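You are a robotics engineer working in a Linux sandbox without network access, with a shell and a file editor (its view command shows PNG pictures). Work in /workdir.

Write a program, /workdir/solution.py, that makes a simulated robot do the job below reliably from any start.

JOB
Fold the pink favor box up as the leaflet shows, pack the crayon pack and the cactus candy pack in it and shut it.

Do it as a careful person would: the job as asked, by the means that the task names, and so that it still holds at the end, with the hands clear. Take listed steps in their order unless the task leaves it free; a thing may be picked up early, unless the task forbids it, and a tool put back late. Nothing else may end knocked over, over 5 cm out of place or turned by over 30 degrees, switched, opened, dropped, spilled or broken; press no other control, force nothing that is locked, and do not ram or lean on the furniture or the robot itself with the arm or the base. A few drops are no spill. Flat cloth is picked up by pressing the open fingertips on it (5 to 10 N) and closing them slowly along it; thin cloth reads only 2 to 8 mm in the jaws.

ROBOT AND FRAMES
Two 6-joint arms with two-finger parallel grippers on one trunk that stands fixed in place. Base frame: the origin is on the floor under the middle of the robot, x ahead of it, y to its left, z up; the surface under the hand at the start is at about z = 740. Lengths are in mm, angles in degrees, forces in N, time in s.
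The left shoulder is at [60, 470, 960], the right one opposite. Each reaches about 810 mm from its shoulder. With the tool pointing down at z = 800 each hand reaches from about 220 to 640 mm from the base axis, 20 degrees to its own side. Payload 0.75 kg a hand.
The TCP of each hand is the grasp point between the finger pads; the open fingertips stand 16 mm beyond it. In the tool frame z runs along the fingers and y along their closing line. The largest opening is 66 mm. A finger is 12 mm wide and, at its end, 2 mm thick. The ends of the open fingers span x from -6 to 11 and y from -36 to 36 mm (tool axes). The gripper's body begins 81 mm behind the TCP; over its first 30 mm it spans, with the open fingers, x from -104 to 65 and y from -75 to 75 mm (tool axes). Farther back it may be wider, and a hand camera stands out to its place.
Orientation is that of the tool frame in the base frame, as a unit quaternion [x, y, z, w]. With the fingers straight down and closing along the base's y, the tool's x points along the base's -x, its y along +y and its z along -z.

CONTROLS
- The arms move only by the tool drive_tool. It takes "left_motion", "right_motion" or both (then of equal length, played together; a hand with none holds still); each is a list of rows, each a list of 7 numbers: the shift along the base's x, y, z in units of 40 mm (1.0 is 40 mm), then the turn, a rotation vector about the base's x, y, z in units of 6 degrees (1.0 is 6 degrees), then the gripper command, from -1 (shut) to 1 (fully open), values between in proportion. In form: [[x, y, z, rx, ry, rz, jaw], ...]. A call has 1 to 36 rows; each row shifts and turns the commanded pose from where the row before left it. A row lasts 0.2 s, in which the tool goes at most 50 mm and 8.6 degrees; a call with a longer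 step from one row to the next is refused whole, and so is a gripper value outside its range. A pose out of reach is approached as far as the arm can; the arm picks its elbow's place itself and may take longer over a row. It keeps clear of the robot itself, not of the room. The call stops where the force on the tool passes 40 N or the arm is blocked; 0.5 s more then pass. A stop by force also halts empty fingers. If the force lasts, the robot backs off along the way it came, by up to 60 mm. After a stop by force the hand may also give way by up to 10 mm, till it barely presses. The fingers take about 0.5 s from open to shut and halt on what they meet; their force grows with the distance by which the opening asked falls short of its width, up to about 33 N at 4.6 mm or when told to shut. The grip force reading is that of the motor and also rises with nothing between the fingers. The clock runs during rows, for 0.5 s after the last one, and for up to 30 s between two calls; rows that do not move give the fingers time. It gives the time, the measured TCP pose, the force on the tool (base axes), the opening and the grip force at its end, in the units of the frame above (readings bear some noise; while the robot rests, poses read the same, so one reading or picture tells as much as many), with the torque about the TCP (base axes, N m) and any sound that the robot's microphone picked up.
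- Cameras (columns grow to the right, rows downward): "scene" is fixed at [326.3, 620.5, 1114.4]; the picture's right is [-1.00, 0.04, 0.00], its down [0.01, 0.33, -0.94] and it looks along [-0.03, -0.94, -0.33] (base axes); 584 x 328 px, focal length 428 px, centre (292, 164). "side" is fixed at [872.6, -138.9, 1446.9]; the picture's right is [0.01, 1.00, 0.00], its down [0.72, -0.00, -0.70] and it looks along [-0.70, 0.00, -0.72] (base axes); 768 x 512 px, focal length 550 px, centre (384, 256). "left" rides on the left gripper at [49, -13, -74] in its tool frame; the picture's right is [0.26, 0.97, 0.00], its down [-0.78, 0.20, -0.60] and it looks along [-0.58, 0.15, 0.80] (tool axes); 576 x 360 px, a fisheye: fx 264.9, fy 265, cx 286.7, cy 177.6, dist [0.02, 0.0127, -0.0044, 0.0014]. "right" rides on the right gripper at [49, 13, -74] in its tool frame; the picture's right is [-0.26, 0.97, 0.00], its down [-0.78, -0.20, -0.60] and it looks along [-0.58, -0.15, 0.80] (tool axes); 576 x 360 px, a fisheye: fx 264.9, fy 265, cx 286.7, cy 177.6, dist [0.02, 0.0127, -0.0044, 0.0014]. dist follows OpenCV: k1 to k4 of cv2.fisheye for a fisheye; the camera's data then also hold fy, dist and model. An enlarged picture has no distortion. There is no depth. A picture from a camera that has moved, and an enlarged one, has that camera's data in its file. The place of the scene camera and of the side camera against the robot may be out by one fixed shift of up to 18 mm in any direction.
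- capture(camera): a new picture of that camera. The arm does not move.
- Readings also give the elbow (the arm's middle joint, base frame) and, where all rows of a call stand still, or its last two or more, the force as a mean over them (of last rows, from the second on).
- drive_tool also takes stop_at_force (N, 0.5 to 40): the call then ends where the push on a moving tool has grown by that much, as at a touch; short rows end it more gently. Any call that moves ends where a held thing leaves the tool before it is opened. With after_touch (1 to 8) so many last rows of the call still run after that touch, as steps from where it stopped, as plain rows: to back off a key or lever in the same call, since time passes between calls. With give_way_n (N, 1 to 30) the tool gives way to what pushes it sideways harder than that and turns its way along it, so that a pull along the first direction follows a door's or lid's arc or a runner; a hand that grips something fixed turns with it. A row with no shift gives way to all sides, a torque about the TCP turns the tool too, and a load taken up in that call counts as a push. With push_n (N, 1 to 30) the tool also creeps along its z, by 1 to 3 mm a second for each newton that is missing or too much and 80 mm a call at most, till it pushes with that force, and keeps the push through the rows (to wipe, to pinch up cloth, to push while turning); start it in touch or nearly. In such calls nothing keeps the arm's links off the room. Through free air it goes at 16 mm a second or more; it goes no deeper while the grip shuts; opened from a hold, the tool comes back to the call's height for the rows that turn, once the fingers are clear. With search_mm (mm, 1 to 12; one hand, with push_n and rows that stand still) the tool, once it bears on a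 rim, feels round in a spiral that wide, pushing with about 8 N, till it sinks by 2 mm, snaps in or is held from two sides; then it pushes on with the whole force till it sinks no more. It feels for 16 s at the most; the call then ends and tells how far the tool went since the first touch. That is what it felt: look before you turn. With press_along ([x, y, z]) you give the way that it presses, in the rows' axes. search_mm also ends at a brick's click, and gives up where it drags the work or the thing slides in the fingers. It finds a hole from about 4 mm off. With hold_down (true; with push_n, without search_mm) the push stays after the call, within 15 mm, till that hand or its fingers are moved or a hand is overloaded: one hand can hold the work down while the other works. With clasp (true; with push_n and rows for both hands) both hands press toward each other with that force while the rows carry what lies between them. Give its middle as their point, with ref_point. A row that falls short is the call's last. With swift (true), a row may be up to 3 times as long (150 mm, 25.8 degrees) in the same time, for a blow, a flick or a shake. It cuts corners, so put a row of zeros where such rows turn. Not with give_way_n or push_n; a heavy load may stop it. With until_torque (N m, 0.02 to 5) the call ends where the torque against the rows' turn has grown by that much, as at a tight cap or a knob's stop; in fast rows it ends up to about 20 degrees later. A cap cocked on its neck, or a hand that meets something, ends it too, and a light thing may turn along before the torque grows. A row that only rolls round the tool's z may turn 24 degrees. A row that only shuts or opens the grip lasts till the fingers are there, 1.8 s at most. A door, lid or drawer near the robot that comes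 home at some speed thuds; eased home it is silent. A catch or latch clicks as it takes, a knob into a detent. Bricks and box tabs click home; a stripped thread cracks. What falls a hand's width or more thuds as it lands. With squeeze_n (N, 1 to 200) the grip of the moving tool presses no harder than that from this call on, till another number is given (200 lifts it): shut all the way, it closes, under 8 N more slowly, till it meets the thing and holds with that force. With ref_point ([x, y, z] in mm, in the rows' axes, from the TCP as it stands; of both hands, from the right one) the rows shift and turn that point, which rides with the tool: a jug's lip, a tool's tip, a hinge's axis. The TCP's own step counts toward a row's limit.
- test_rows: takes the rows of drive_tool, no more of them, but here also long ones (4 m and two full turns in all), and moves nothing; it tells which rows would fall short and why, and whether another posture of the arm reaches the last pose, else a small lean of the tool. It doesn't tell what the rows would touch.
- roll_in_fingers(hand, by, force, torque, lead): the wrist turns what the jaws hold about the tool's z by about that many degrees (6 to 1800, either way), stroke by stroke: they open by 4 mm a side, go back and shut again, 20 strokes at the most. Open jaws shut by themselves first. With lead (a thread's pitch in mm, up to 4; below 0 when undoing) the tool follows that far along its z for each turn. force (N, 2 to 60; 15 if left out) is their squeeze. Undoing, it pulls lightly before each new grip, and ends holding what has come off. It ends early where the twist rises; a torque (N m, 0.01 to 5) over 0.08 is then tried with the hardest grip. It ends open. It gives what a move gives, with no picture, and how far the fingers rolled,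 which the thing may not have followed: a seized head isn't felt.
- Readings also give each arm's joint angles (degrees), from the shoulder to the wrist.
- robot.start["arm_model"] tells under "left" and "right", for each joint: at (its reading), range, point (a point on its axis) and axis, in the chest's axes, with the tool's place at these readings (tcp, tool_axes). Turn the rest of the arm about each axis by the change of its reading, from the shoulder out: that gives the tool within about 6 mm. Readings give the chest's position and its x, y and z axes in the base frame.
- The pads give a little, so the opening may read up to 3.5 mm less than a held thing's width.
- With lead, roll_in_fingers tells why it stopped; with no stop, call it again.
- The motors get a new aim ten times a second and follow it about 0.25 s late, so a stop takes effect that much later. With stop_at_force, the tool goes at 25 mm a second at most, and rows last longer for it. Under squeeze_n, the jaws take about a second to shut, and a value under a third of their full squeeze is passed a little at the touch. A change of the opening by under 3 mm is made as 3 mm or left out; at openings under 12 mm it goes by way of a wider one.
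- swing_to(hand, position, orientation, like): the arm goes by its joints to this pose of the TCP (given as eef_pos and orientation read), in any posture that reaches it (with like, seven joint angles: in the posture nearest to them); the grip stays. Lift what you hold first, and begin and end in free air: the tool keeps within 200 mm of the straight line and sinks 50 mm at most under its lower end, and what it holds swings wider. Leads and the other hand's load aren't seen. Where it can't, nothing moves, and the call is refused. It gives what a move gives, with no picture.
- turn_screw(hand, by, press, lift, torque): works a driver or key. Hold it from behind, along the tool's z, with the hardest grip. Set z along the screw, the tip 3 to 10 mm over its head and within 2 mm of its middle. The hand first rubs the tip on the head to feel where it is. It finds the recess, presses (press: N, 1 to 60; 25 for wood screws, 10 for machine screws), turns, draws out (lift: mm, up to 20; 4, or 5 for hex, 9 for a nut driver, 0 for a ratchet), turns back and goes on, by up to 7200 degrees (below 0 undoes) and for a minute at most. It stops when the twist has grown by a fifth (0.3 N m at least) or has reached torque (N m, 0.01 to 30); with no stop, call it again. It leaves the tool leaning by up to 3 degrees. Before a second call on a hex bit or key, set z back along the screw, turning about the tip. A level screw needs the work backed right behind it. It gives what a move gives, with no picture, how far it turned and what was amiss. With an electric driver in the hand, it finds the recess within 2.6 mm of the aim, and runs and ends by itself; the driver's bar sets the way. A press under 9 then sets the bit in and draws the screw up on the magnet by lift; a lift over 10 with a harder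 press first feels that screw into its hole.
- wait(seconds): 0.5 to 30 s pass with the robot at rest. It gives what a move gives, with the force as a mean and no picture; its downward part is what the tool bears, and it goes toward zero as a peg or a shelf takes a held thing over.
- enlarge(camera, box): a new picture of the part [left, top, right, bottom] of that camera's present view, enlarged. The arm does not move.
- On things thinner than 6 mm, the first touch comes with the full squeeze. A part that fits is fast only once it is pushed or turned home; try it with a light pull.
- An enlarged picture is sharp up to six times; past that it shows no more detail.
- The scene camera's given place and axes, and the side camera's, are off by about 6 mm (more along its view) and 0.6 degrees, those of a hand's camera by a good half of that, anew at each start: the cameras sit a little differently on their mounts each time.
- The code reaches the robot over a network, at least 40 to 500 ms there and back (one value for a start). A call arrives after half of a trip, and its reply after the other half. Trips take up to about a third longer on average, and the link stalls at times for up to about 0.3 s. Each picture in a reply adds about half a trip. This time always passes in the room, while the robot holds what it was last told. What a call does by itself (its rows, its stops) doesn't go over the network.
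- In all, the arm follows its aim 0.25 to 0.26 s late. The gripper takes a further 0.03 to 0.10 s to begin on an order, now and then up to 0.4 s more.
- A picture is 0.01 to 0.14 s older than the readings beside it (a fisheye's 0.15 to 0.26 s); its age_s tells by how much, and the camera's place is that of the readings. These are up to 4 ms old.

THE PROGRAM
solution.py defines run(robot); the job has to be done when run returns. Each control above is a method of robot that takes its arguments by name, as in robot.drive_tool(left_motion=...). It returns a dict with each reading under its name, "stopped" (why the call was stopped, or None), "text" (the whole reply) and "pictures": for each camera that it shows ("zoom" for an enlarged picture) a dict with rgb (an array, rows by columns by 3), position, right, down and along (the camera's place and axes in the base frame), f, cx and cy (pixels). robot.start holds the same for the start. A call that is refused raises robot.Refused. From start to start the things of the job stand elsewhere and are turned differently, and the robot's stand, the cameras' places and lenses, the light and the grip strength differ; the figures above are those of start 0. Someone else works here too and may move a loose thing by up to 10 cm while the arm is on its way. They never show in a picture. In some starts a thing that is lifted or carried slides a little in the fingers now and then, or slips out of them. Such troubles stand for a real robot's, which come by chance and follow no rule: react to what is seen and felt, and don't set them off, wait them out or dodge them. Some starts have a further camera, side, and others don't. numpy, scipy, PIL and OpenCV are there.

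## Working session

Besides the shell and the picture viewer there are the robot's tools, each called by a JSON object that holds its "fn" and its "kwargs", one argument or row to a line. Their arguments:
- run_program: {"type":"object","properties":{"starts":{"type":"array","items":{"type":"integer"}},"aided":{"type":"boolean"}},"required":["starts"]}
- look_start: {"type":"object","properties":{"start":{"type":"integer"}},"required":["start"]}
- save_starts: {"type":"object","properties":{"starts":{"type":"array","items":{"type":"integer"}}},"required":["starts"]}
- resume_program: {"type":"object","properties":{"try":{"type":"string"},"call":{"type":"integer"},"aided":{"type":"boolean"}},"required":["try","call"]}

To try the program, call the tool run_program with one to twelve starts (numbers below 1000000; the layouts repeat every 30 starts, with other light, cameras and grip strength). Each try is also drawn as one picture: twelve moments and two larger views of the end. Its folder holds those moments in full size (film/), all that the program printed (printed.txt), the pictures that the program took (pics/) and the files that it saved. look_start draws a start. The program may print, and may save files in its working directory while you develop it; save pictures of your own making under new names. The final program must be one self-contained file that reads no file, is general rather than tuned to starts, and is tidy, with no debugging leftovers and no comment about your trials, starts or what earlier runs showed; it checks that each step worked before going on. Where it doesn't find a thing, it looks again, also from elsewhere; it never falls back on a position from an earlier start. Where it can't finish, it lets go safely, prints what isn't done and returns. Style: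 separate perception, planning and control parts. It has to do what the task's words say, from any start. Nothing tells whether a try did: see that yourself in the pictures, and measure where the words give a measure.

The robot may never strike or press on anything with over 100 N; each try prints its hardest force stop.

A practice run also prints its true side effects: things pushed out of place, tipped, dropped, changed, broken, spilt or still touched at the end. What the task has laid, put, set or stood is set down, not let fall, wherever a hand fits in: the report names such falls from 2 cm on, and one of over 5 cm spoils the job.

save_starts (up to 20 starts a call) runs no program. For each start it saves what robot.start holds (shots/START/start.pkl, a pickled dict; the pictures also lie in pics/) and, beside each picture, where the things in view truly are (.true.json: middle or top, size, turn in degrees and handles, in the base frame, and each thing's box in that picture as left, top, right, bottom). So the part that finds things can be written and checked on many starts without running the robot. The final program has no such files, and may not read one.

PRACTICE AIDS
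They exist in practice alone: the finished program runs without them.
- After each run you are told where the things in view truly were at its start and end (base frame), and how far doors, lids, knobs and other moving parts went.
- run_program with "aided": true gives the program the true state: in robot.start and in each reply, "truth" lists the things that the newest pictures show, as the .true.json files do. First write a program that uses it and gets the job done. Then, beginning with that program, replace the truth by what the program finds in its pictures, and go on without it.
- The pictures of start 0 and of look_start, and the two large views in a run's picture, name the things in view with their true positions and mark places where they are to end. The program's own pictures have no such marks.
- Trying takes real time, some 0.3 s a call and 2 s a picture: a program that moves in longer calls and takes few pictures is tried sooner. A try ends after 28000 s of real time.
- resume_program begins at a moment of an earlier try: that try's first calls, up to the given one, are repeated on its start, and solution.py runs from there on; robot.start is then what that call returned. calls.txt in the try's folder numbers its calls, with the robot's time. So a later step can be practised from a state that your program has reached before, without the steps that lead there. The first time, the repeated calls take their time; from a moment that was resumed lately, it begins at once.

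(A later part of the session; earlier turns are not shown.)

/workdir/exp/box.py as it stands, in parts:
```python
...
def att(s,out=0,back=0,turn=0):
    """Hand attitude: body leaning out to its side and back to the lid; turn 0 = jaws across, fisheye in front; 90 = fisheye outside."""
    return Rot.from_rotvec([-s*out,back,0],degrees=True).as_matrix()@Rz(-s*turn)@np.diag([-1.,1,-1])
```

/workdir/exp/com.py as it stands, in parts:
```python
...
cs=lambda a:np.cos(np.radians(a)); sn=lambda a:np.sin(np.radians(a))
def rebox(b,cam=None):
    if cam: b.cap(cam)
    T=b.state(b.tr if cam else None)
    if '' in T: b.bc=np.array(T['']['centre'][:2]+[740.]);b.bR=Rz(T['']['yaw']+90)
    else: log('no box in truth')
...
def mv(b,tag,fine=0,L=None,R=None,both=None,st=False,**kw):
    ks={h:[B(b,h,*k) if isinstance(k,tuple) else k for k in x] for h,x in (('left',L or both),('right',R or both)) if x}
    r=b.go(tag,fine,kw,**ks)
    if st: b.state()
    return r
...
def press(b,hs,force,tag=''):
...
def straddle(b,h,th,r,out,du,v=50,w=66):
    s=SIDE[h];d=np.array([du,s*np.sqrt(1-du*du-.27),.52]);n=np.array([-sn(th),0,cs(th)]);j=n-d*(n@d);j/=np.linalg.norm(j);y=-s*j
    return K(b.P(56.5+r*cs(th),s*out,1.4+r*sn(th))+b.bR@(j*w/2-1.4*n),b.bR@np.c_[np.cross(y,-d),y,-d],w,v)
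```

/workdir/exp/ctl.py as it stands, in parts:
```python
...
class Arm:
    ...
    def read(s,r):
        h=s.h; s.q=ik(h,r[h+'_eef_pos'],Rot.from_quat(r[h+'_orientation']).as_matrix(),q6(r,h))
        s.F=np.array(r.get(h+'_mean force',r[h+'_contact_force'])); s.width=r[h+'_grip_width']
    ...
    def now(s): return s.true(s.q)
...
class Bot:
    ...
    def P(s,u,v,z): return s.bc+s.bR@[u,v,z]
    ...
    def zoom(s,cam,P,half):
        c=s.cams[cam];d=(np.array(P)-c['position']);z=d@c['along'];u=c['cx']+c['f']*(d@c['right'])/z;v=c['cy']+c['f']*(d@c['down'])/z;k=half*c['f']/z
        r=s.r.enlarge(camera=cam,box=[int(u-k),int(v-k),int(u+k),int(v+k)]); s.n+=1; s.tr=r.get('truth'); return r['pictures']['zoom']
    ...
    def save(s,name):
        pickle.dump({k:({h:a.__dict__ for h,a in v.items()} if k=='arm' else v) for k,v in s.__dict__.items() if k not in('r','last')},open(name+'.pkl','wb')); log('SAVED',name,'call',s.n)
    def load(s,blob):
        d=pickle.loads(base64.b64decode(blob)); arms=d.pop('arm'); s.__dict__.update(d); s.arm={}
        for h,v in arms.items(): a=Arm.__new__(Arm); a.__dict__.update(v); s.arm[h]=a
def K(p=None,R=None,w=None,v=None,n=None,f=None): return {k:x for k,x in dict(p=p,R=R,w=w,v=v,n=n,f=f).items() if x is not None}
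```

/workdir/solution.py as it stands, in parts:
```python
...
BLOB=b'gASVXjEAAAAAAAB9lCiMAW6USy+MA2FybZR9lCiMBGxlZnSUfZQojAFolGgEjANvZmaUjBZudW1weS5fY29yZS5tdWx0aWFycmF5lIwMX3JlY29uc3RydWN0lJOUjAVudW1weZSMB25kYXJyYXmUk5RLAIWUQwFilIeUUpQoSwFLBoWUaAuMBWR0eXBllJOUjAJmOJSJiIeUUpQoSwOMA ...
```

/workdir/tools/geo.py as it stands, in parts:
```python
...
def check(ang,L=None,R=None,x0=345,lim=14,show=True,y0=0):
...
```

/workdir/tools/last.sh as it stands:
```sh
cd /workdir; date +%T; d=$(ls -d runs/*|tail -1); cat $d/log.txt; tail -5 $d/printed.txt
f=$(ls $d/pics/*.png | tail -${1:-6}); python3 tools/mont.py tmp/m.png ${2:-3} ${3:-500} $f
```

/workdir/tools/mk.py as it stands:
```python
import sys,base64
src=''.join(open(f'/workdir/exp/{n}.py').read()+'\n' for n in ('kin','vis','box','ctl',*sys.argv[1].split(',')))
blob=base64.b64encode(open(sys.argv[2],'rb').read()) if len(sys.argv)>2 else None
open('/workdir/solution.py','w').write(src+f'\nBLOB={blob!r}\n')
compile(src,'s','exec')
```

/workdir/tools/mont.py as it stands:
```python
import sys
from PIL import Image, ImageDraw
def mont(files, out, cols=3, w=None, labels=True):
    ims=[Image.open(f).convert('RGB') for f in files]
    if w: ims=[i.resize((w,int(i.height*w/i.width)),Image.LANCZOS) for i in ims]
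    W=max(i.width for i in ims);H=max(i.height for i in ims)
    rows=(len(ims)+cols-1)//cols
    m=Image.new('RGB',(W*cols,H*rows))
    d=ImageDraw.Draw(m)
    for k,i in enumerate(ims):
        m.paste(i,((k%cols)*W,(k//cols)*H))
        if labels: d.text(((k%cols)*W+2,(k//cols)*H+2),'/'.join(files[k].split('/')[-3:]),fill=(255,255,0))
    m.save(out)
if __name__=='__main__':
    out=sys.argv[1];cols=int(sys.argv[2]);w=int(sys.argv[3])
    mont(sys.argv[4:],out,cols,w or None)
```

{"fn": "resume_program", "kwargs": {
  "try": "015_start19",
  "call": 47,
  "aided": true
}}

```text
start 19: the program ran to its end; ended at 132 s after 22 calls; force stops 0; side effects: none; picture: runs/018_start19/film.png
truly, at the start (base frame, mm): pink favor box middle [346.0, -62.0, 741.0], turned -110.0 degrees; crayon pack middle [344.0, 274.0, 749.0], turned 87.0 degrees; pink favor box inside top [349.0, -63.0, 743.0], turned -110.0 degrees; cactus candy pack middle [588.0, -273.0, 750.0], turned 172.0 degrees; pink favor box left inner wall middle [408.0, 104.0, 741.0], turned to 0.0 degrees (shut 90.0, open 0.0); pink favor box left wall top middle [397.0, 76.0, 741.0], turned to 0.0 degrees (shut 90.0, open 0.0); pink favor box left outer wall middle [386.0, 47.0, 741.0], turned to -0.0 degrees (shut 90.0, open 0.0); pink favor box left front ear middle [307.0, 70.0, 741.0], turned to -0.0 degrees (shut 90.0, open 0.0); pink favor box left back ear middle [462.0, 12.0, 741.0], turned to 0.0 degrees (shut 90.0, open 0.0); pink favor box right outer wall middle [305.0, -170.0, 741.0], turned to -0.0 degrees (shut 90.0, open 0.0); pink favor box right wall top middle [294.0, -199.0, 741.0], turned to 0.0 degrees (shut 90.0, open 0.0); pink favor box right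 back ear middle [385.0, -194.0, 741.0], turned to 0.0 degrees (shut 90.0, open 0.0); pink favor box right inner wall middle [284.0, -228.0, 741.0], turned to 0.0 degrees (shut 90.0, open 0.0); pink favor box right front ear middle [230.0, -136.0, 741.0], turned to -0.0 degrees (shut 90.0, open 0.0); pink favor box back wall middle [425.0, -91.0, 741.0], turned to -0.0 degrees (shut 90.0, open 0.0); pink favor box front wall middle [267.0, -32.0, 741.0], turned to 0.0 degrees (shut 90.0, open 0.0)
truly, at the end (base frame, mm): pink favor box middle [336.0, -20.0, 742.0], turned -87.0 degrees; crayon pack middle [344.0, 274.0, 749.0], turned 87.0 degrees; pink favor box inside top [340.0, -20.0, 743.0], turned -87.0 degrees; cactus candy pack middle [588.0, -273.0, 750.0], turned 172.0 degrees; pink favor box left wall top middle [327.0, 127.0, 742.0], turned to 0.6 degrees (shut 90.0, open 0.0); pink favor box left inner wall middle [325.0, 156.0, 747.0], turned to 10.8 degrees (shut 90.0, open 0.0); pink favor box left outer wall middle [329.0, 96.0, 742.0], turned to -0.3 degrees (shut 90.0, open 0.0); pink favor box right back ear middle [420.0, -125.0, 758.0], turned to 0.2 degrees (shut 90.0, open 0.0); pink favor box left back ear middle [406.0, 94.0, 758.0], turned to 0.0 degrees (shut 90.0, open 0.0); pink favor box right inner wall middle [347.0, -196.0, 750.0], turned to 18.7 degrees (shut 90.0, open 0.0); pink favor box right lid wing middle [482.0, -108.0, 814.0], turned to 16.2 degrees (shut 90.0, open 0.0); pink favor box right wall top middle [345.0, -167.0, 742.0], turned to -0.4 degrees (shut 90.0, open 0.0); pink favor box left front ear middle [247.0, 84.0, 742.0], turned to 0.0 degrees (shut 90.0, open 0.0); pink favor box right outer wall middle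 [343.0, -136.0, 742.0], turned to 0.1 degrees (shut 90.0, open 0.0); pink favor box left lid wing middle [474.0, 86.0, 810.0], turned to 0.1 degrees (shut 90.0, open 0.0); pink favor box back wall middle [414.0, -15.0, 759.0], turned to 37.8 degrees (shut 90.0, open 0.0)
truly, parts that move: pink favor box left inner wall turns from 90 (shut) to 0 (open) degrees: 0 at the start, 0 to 13.4 on the way, 10.8 at the end; pink favor box left wall top turns from 90 (shut) to 0 (open) degrees: 0 at the start, 0 to 2.2 on the way, 0.6 at the end; pink favor box left outer wall turns from 90 (shut) to 0 (open) degrees: -0 at the start, -0.3 to -0 on the way, -0.3 at the end; pink favor box left front ear turns from 90 (shut) to 0 (open) degrees: -0 at the start, -0 to -0 on the way, 0 at the end; pink favor box left back ear turns from 90 (shut) to 0 (open) degrees: 0 at the start, 0 to 0 on the way, 0 at the end; pink favor box right outer wall turns from 90 (shut) to 0 (open) degrees: -0 at the start, -0 to 0.1 on the way, 0.1 at the end; pink favor box right wall top turns from 90 (shut) to 0 (open) degrees: 0 at the start, -0.4 to 0 on the way, -0.4 at the end; pink favor box right back ear turns from 90 (shut) to 0 (open) degrees: 0 at the start, 0 to 0.2 on the way, 0.2 at the end
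```

```bash
sh /workdir/tools/last.sh 4 2 480
```

```text
12:35:06
#50 ready (2.7) (4.5) l -20,20,11 e -0,-0,-1 F -3,2,3 w 40.0
#50 ready (2.7) (4.5) r 171,-113,31 e -1,0,-1 F 2,2,2 w 65.5
#51 hold l -16,16,2 e 4,-4,14 F -6,11,19 w 40.0
     310,-17,741,1,0 liw=13 lwt=2 rlw=15
#53 under r 170,-75,28 e -2,-3,-4 F -9,-6,5 w 65.8
     311,-17,741,1,0 liw=13 lwt=2 rlw=22
#54 under r 170,-48,33 e -0,-4,-5 F -9,-9,5 w 65.8
     312,-17,742,2,0 bw=6 liw=13 lwt=2 l=2 rlw=30
#55 arc20 r 142,-49,54 e -1,-3,-9 F -4,-2,-8 w 66.1
     313,-17,742,2,0 bw=15 liw=13 lwt=2 l=7 rlw=23
#56 arc45 r 102,-59,83 e 2,-4,-6 F -1,-2,-8 w 66.1
     313,-17,742,2,0 bw=40 liw=13 lwt=2 l=8 rlw=17
#58 arc70 r 61,-62,88 e 7,-2,1 F 14,4,-6 w 66.1
     312,-18,741,2,0 bw=65 lwt=2 l=5 rlw=17
#59 arc85 r 41,-60,69 e 8,-1,4 F 5,-2,4 w 66.1
     312,-18,741,2,0 bw=78 lwt=2 l=3 riw=19 rlw=17
#60 arc100 r 30,-64,54 e 10,0,3 F 7,0,4 w 66.1
     312,-18,741,1,0 bw=88 lwt=2 l=-3 riw=19 rlw=17
SAVED up call 61
#62 rel r 79,-58,60 e -1,-1,-2 F -11,-7,4 w 65.5
     314,-17,741,3,0 bw=49 lwt=2 rlw=29
#63 out r 86,-146,70 e 1,1,0 F 10,4,-6 w 65.5
     314,-17,741,3,0 bw=40 liw=13 lwt=2 riw=19 rlw=16
#64 drag l 4,15,1 e -5,-9,13 F -10,8,15 w 40.3
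     332,-19,741,3,0 bw=38 liw=13 lwt=2 riw=19 rlw=16
#67 hold l 3,136,4 e 3,-4,12 F -8,11,23 w 65.2
     336,-21,742,3,0 bw=38 liw=11 riw=19 rlw=16
SAVED half call 68
     336,-20,742,3,0 bw=38 liw=11 riw=19 rlw=16
```

View /workdir/tmp/m.png

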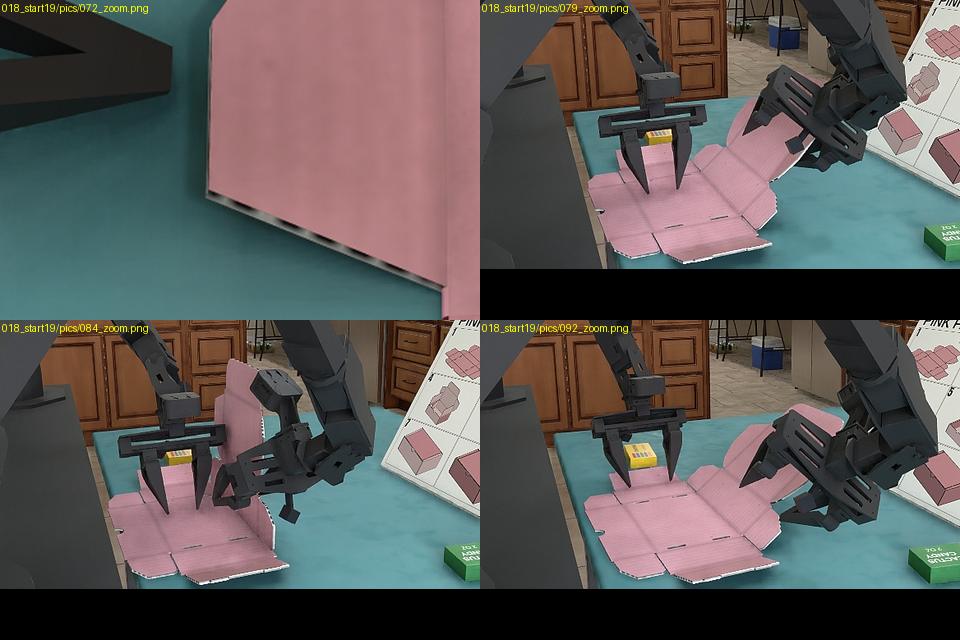

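```bash
cd /workdir
cat > tmp/d1.py <<'E'
exec(open('/workdir/tools/geo.py').read())
res=[]
for turn in (75,90,105):
 for out in (50,55):
  for back in (0,10):
   for u in (-40,-52,-64):
    best=0
    for th in range(105,180,5):
        o=check(dict(back=th,liw=12),L=([u,78,3],att(1,out,back,turn),66),x0=320,show=False)
        o=[x for x in o if 'table' not in x[1] and 'liw' not in x[1]]
        if o[0][0]<(7.5 if 'fing' in o[0][1] else 2): break
        best=th
    res.append((best,turn,out,back,u,o[0][1]))
for r in sorted(res,reverse=True)[:8]: print(r,end=' ');check(dict(liw=12),L=([r[4],78,3],att(1,r[2],r[3],r[1]),66),x0=320)
E
python3 tmp/d1.py
```

```text
(155, 75, 55, 0, -52, 'l.fing/llw') l.eye/table=10 l.fing/liw=3 |  l:reach314 q[-52. -46.  27.]
(150, 75, 55, 0, -64, 'l.fing/llw') l.eye/table=10 l.fing/liw=3 |  l:reach306 q[-49. -47.  26.]
(150, 75, 50, 0, -52, 'l.fing/llw')  |  l:reach318 q[-55. -39.  33.]
(145, 90, 50, 10, -52, 'l.fing/llw') l.eye/liw=5 |  l:reach341 q[-75. -43.  36.]
(145, 90, 50, 10, -64, 'l.fing/llw') l.eye/liw=6 |  l:reach333 q[-72. -43.  34.]
(145, 90, 50, 0, -40, 'l.fing/llw') l.eye/liw=6 |  l:reach326 q[-58. -39.  20.]
(140, 105, 55, 10, -64, 'l.fing/llw') l.eye/liw=-1 l.eye/table=4 |  l:reach329 q[-67. -49.  12.]
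(140, 105, 50, 10, -40, 'l.fing/llw') l.eye/liw=2 l.eye/table=14 |  l:reach350 q[-78. -43.  23.]
```

```bash
cd /workdir && ls runs | tail -3 && ls runs/018_start19 && cat exp/com.py && sed -n '/^class Bot/,$p' exp/ctl.py
```

```text
016_start19
017_start19
018_start19
calls.txt
data.pkl
film
film.png
half.pkl
log.txt
pics
printed.txt
solution.py
up.pkl
Z=np.array([0,0,1.])
cs=lambda a:np.cos(np.radians(a)); sn=lambda a:np.sin(np.radians(a))
def rebox(b,cam=None):
    if cam: b.cap(cam)
    T=b.state(b.tr if cam else None)
    if '' in T: b.bc=np.array(T['']['centre'][:2]+[740.]);b.bR=Rz(T['']['yaw']+90)
    else: log('no box in truth')
def B(b,h,p=None,a=None,w=None,v=None,fin=0,n=None):
    """Key in the box frame, mirrored for the hand: p=(u, outward, z); fin: offset of the tool's middle from p along the jaw line."""
    s=SIDE[h]; st=b.__dict__.setdefault('mem',{}).setdefault(h,{})
    if a is not None: st['a']=a
    R=b.bR@att(s,*st['a'])
    return K(None if p is None else b.P(p[0],s*p[1],p[2])+R[:,1]*s*fin,R,w,v,n)
def mv(b,tag,fine=0,L=None,R=None,both=None,st=False,**kw):
    ks={h:[B(b,h,*k) if isinstance(k,tuple) else k for k in x] for h,x in (('left',L or both),('right',R or both)) if x}
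    r=b.go(tag,fine,kw,**ks)
    if st: b.state()
    return r
OTHER={'left':'right','right':'left'}
def one(b,h,tag,keys,fine=0,**kw): return mv(b,tag,fine,**{h[0].upper():keys},**kw)
def press(b,hs,force,tag=''):
    for i in range(4):
        ks={}
        for h in hs:
            a=b.arm[h];p=a.aim()[0];k=1.8*(430/np.hypot(p[0]-60,p[1]-470*SIDE[h]))**2.5
            have=min(max(a.now()[0][2]-p[2],0)*k*1.3,a.F[2]) if i else 0
            if have<force*.8 and np.linalg.norm(a.F)<28: ks[h]=[K(p-Z*((force-have)/k*.8+(0 if i else p[2]-742)),v=50)]
        if not ks: break
        b.go(tag,**ks)
def pry(b,h,edge,inward,r,a,fin,hold,ha,ths=(25,55),over=22):
    """edge (u,out) and inward (du,dout) mirrored for h; hold mirrored for the other hand."""
    g=OTHER[h];e=np.array(edge)-6*np.array(inward);V=b.bR@[inward[0],SIDE[h]*inward[1],0];A,G=b.arm[h],b.arm[g]
    b.go('over',1,**{h:[B(b,h,(*e,50),a,66,None,fin),B(b,h,(*e,10),fin=fin)],g:[B(b,g,(*hold,50),ha,66),B(b,g,(*hold,12))]})
    press(b,[h],8,'touch'); press(b,[g],20,'hold')
    p=A.aim()[0];p[2]=A.now()[0][2]
    b.go('in',**{g:[K(G.aim()[0]-V*(6+over-6),v=30)],h:[K(n=3),K(p+6*V,n=1)]}); b.state(); a0=0
    for th in ths:
        b.go('lift',**{h:[K(p+6*V+r*(V*(1-cs(t))+Z*sn(t)),v=25) for t in np.arange(a0,th+1,5)]}); b.state(); a0=th
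    b.go('',**{h:[K(A.aim()[0]-35*V+5*Z,v=60),K(A.aim()[0]-45*V+30*Z)],g:[K(n=1),K(G.now()[0]+30*Z)]}); rebox(b)
def straddle(b,h,th,r,out,du,v=50,w=66):
    s=SIDE[h];d=np.array([du,s*np.sqrt(1-du*du-.27),.52]);n=np.array([-sn(th),0,cs(th)]);j=n-d*(n@d);j/=np.linalg.norm(j);y=-s*j
    return K(b.P(56.5+r*cs(th),s*out,1.4+r*sn(th))+b.bR@(j*w/2-1.4*n),b.bR@np.c_[np.cross(y,-d),y,-d],w,v)
class Bot:
    def __init__(s,robot):
        s.r=robot; s.last=robot.start; s.n=0
        if 'left_eef_pos' in s.last: s.arm={h:Arm(h,s.last) for h in SIDE}
    def go(s,tag='',fine=0,kw={},**keys):
        P={h:s.arm[h].expand(k) for h,k in keys.items()}; n=max(map(len,P.values()))
        for h in P: P[h]+=[None]*(n-len(P[h]))
        n=len(P[h])
        for i in range(0,n,36):
            s.last=r=s.r.drive_tool(**{h+'_motion':[s.arm[h].row(t) for t in P[h][i:i+36]] for h in P},**kw); s.n+=1
            for a in s.arm.values(): a.read(r); DATA.append((a.h,a.h in P,tag,a.q,ik(a.h,a.cp,a.cR,a.q),a.F,r[a.h+'_torque']))
            pickle.dump(DATA,open('data.pkl','wb'))
            ex={k:v for k,v in r.items() if v and not k.startswith(('left_','right_','chest','time','text','truth','stops so','stopped in')) and 'allow' not in k}
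            if ex: log('  !!',tag,str(ex)[:110])
            if r['stopped'] or any('reach' in k for k in ex):
                for h in P:
                    s.arm[h].reset()
                fine=0; break
        if fine:
            for h in P: s.arm[h].learn()
            err={h:np.linalg.norm(s.arm[h].now()[0]-s.arm[h].aim()[0]) for h in P}
            if fine>0 and max(err.values())>2:
                for h in P: s.arm[h].trim()
                return s.go(tag and tag+f' ({max(err.values()):.1f})',fine-1,**{h:[K()] for h in P})
        for h in P:
            a=s.arm[h];p,R=a.now();pd,Rd=a.aim()
            if tag: log(f'#{s.n} {tag} {h[0]}',f3(s.tobox(p)),'e',f3((p-pd)@s.bR),'F',f3(a.F@s.bR),'w',a.width)
        return r
    def tobox(s,p): return (p-s.bc)@s.bR
    def P(s,u,v,z): return s.bc+s.bR@[u,v,z]
    def cap(s,cam):
        r=s.r.capture(camera=cam); s.n+=1; s.tr=r.get('truth'); return r['pictures'][cam]
    def zoom(s,cam,P,half):
        c=s.cams[cam];d=(np.array(P)-c['position']);z=d@c['along'];u=c['cx']+c['f']*(d@c['right'])/z;v=c['cy']+c['f']*(d@c['down'])/z;k=half*c['f']/z
        r=s.r.enlarge(camera=cam,box=[int(u-k),int(v-k),int(u+k),int(v+k)]); s.n+=1; s.tr=r.get('truth'); return r['pictures']['zoom']
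    def state(s,tr=None):
        T={t['name'].replace('pink favor box','').strip():t for t in (tr or s.last['truth'])}
        log('    ',f3([*T['']['centre'],T['']['yaw']+90,T['']['tilt']]) if '' in T else '',' '.join(f"{''.join(w[0] for w in n.split())}={t['now']:.0f}" for n,t in sorted(T.items()) if abs(t.get('now',0))>.6))
        return T
    def save(s,name):
        pickle.dump({k:({h:a.__dict__ for h,a in v.items()} if k=='arm' else v) for k,v in s.__dict__.items() if k not in('r','last')},open(name+'.pkl','wb')); log('SAVED',name,'call',s.n)
    def load(s,blob):
        d=pickle.loads(base64.b64decode(blob)); arms=d.pop('arm'); s.__dict__.update(d); s.arm={}
        for h,v in arms.items(): a=Arm.__new__(Arm); a.__dict__.update(v); s.arm[h]=a
def K(p=None,R=None,w=None,v=None,n=None,f=None): return {k:x for k,x in dict(p=p,R=R,w=w,v=v,n=n,f=f).items() if x is not None}
```

```bash
cd /workdir && cat > exp/e9.py <<'E'
def run(robot):
    b=Bot(robot); b.load(BLOB)
    def arc(th,r,v): return (56.5+r*cs(th)+4*sn(th),v,1.4+r*sn(th)-4*cs(th))
    mv(b,'',L=[K(b.arm['left'].now()[0]+30*Z)]); rebox(b)
    mv(b,'ready',1,L=[((-52,76,30),(50,3,78),66),((-52,76,12),)],R=[((150,170,45),(50,30,90),66),((150,170,45),None,0)])
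    press(b,['left'],22,'hold'); rebox(b)
    mv(b,'in',R=[(arc(26,105,110),(48,36,90)),(arc(30,100,55),(46,38,90),None,60)],st=1)
    for th,r,v,a in ((55,90,40,(46,38,90)),(75,65,15,(44,38,90)),(95,47,0,(36,36,90)),(115,47,-5,(30,30,85)),(135,47,-5,(26,22,80)),(155,47,-5,(22,15,70)),(175,47,-5,(20,10,70))):
        mv(b,f'arc{th}',R=[(arc(th,r,v),a,None,50)],st=1)
        if th in (95,135,175): b.zoom('scene',b.P(0,0,70),190)
    mv(b,'',R=[(arc(135,47,-5),(26,22,80)),(arc(95,47,0),(36,36,90)),((105,10,45),(35,35,90))]);rebox(b,'side')
    mv(b,'',L=[K(b.arm['left'].now()[0]+30*Z)]); rebox(b)
    b.save('back')
E
python3 tools/mk.py com,e9 runs/018_start19/half.pkl
```

```text
(no output)
```

{"fn": "resume_program", "kwargs": {
  "try": "018_start19",
  "call": 68,
  "aided": true
}}

```text
start 19: the program ran to its end; ended at 161 s after 18 calls; force stops 1, the hardest at 40 N; side effects: favor box right dust is still touched; picture: runs/019_start19/film.png
truly, at the start (base frame, mm): pink favor box middle [346.0, -62.0, 741.0], turned -110.0 degrees; crayon pack middle [344.0, 274.0, 749.0], turned 87.0 degrees; pink favor box inside top [349.0, -63.0, 743.0], turned -110.0 degrees; cactus candy pack middle [588.0, -273.0, 750.0], turned 172.0 degrees; pink favor box left inner wall middle [408.0, 104.0, 741.0], turned to 0.0 degrees (shut 90.0, open 0.0); pink favor box left wall top middle [397.0, 76.0, 741.0], turned to 0.0 degrees (shut 90.0, open 0.0); pink favor box left outer wall middle [386.0, 47.0, 741.0], turned to -0.0 degrees (shut 90.0, open 0.0); pink favor box left front ear middle [307.0, 70.0, 741.0], turned to -0.0 degrees (shut 90.0, open 0.0); pink favor box left back ear middle [462.0, 12.0, 741.0], turned to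 0.0 degrees (shut 90.0, open 0.0); pink favor box right outer wall middle [305.0, -170.0, 741.0], turned to -0.0 degrees (shut 90.0, open 0.0); pink favor box right wall top middle [294.0, -199.0, 741.0], turned to 0.0 degrees (shut 90.0, open 0.0); pink favor box right back ear middle [385.0, -194.0, 741.0], turned to 0.0 degrees (shut 90.0, open 0.0); pink favor box right inner wall middle [284.0, -228.0, 741.0], turned to 0.0 degrees (shut 90.0, open 0.0); pink favor box right front ear middle [230.0, -136.0, 741.0], turned to -0.0 degrees (shut 90.0, open 0.0); pink favor box back wall middle [425.0, -91.0, 741.0], turned to -0.0 degrees (shut 90.0, open 0.0); pink favor box front wall middle [267.0, -32.0, 741.0], turned to 0.0 degrees (shut 90.0, open 0.0)
truly, at the end (base frame, mm): pink favor box middle [320.0, 62.0, 742.0], turned -87.0 degrees; crayon pack middle [346.0, 315.0, 749.0], turned 93.0 degrees; pink favor box inside top [324.0, 62.0, 743.0], turned -87.0 degrees; cactus candy pack middle [588.0, -273.0, 750.0], turned 172.0 degrees; pink favor box right lid wing middle [440.0, -26.0, 836.0], turned to 31.9 degrees (shut 90.0, open 0.0); pink favor box right back ear middle [398.0, -44.0, 762.0], turned to -1.4 degrees (shut 90.0, open 0.0); pink favor box lid middle [443.0, 68.0, 829.0], turned to 1.0 degrees (shut 90.0, open 0.0); pink favor box back wall middle [393.0, 66.0, 763.0], turned to 51.8 degrees (shut 90.0, open 0.0); pink favor box front wall middle [236.0, 58.0, 742.0], turned to 0.8 degrees (shut 90.0, open 0.0); pink favor box tuck flap middle [491.0, 71.0, 891.0], turned to -1.4 degrees (shut 90.0, open 0.0); pink favor box right outer wall middle [325.0, -54.0, 742.0], turned to 0.0 degrees (shut 90.0, open 0.0); pink favor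 box left outer wall middle [314.0, 178.0, 742.0], turned to 0.2 degrees (shut 90.0, open 0.0); pink favor box right front ear middle [242.0, -51.0, 742.0], turned to 0.1 degrees (shut 90.0, open 0.0); pink favor box left back ear middle [387.0, 175.0, 762.0], turned to -0.9 degrees (shut 90.0, open 0.0); pink favor box left front ear middle [232.0, 168.0, 742.0], turned to 1.0 degrees (shut 90.0, open 0.0); pink favor box right wall top middle [327.0, -84.0, 742.0], turned to -0.4 degrees (shut 90.0, open 0.0)
truly, parts that move: pink favor box left inner wall turns from 90 (shut) to 0 (open) degrees: 0 at the start, 0 to 13.4 on the way, 10.8 at the end; pink favor box left wall top turns from 90 (shut) to 0 (open) degrees: 0 at the start, 0 to 2.2 on the way, 1.7 at the end; pink favor box left outer wall turns from 90 (shut) to 0 (open) degrees: -0 at the start, -0.3 to 2.4 on the way, 0.2 at the end; pink favor box left front ear turns from 90 (shut) to 0 (open) degrees: -0 at the start, -0 to 2.3 on the way, 1 at the end; pink favor box left back ear turns from 90 (shut) to 0 (open) degrees: 0 at the start, -1.5 to 0 on the way, -0.9 at the end; pink favor box right outer wall turns from 90 (shut) to 0 (open) degrees: -0 at the start, -0 to 0.1 on the way, 0 at the end; pink favor box right wall top turns from 90 (shut) to 0 (open) degrees: 0 at the start, -0.4 to 0 on the way, -0.4 at the end; pink favor box right back ear turns from 90 (shut) to 0 (open) degrees: 0 at the start, -1.4 to 0.2 on the way, -1.4 at the end
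```

```bash
sh /workdir/tools/last.sh 4 2 480
```

```text
12:47:42
     336,-19,742,4,0 bw=38 liw=11 riw=19 rlw=16
#71 ready (4.5) l -51,75,14 e 1,-1,3 F -4,4,8 w 64.7
#71 ready (4.5) r 149,-169,42 e -1,1,-3 F 13,3,-6 w 0.0
#72 hold l -45,66,13 e 7,-10,23 F -8,13,29 w 63.8
     340,-26,742,3,0 bw=37 liw=11 riw=19 rlw=16
  !! in {'right hand out of reach, approached as far as the arm can': 'row 2 (row 2: joint 2 at its end (1 is at the s
#73 in r 155,-124,57 e 0,0,0 F -33,-9,11 w 0.0
     340,-27,742,3,0 bw=37 liw=11 rlw=16
#74 arc55 r 113,-44,61 e 1,-4,-12 F 15,0,3 w 0.0
     341,-27,743,3,1 bw=56 lfe=1 liw=11 low=2 l=2 rlw=17
#75 arc75 r 96,-30,67 e 19,-15,4 F 17,-1,0 w 0.0
     348,-25,742,8,0 bw=70 lfe=1 liw=11 lwt=1 l=5 rlw=32
#76 arc95 r 84,-17,67 e 28,-17,19 F 13,-15,13 w 0.0
     350,-24,745,9,2 bw=77 lfe=2 liw=11 low=2 lwt=1 l=9 rlw=44
#78 arc115 r 88,-29,62 e 48,-34,16 F 24,-16,13 w 0.0
     352,-23,745,11,2 bw=81 lfe=2 liw=11 low=2 lwt=1 l=7 rlw=58
  !! arc135 {'stopped': 'stopped in row 5 (right hand): the arm was blocked (hand on something outside); the commanded pos
#79 arc135 r 93,-38,64 e 0,0,0 F -12,-7,2 w 0.0
     353,-23,745,11,2 bw=83 lfe=2 liw=11 low=2 lwt=1 l=6 rlw=42
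  !! arc155 {'stopped': 'stopped in row 12 (right hand): the arm was blocked (hand on something outside); the commanded po
#81 arc155 r 95,-44,65 e 0,0,0 F -8,-8,1 w 0.0
     361,-19,745,16,2 bw=93 lbe=-2 lfe=2 liw=11 low=2 lwt=1 l=2 rlw=38
  !! arc175 {'stopped': 'stopped in row 11 (right hand): the force on the tool passed its limit at 40 N (the readings are 
#82 arc175 r 92,-41,56 e 0,0,0 F -7,-4,0 w 0.0
     366,2,742,15,0 bw=96 lbe=-1 lfe=1 liw=11 lwt=1 l=8 rbe=-1 rlw=47
  !!  {'right hand out of reach, approached as far as the arm can': 'row 9 (row 9: joint 2 at its end (1 is at the s
     320,62,742,3,0 bw=52 fw=1 lbe=-1 lfe=1 lwt=2 l=1 rbe=-1 rlw=32 tf=-1
     320,62,742,3,0 bw=52 fw=1 lbe=-1 lfe=1 l=1 rbe=-1 rlw=32 tf=-1
SAVED back call 86
```

View /workdir/tmp/m.png

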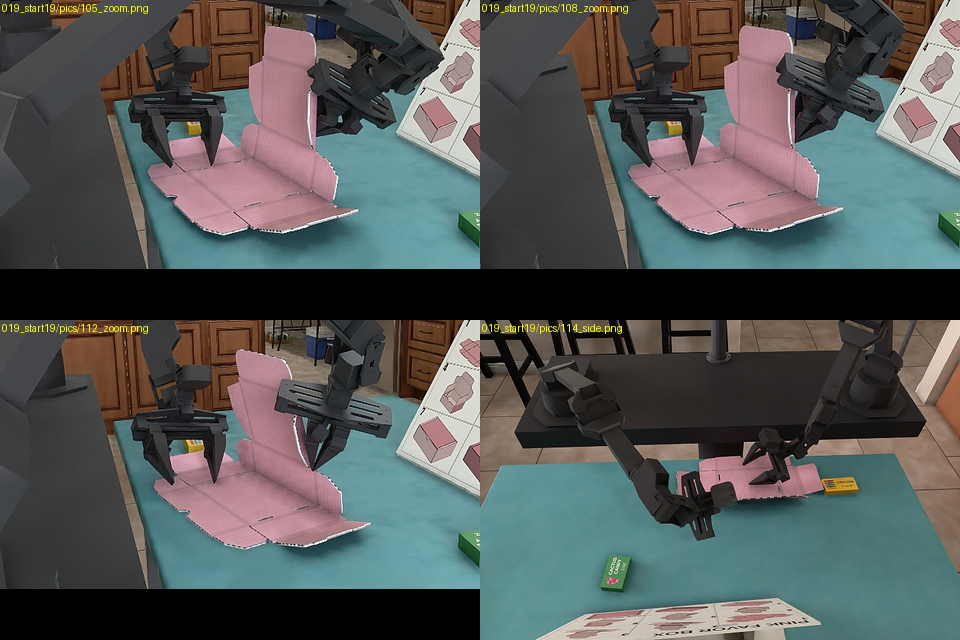

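```bash
cd /workdir; ls; ls exp tools tmp runs shots | head -150
```

```text
exp
pics
runs
shots
solution.py
start0
tmp
tools
exp:
box.py
com.py
ctl.py
e1.py
e2.py
e3.py
e4.py
e5.py
e6.py
e7.py
e8.py
e9.py
kin.py
lib0.py
vis.py

runs:
002_start0
003_start0
004_start19
005_start19
006_start19
007_start19
008_start19
009_start19
010_start19
011_start19
012_start19
013_start19
014_start19
015_start19
016_start19
017_start19
018_start19
019_start19

shots:
0
1
10
11
12
13
14
15
16
17
18
19
2
3
4
5
6
7
8
9

tmp:
cal.pkl
cal.py
cal2.py
d1.py
fr.py
log.txt
m.png
m2.png
rect.png
rect.py
stiff.py

tools:
geo.py
last.sh
mk.py
mont.py
tr.py
```

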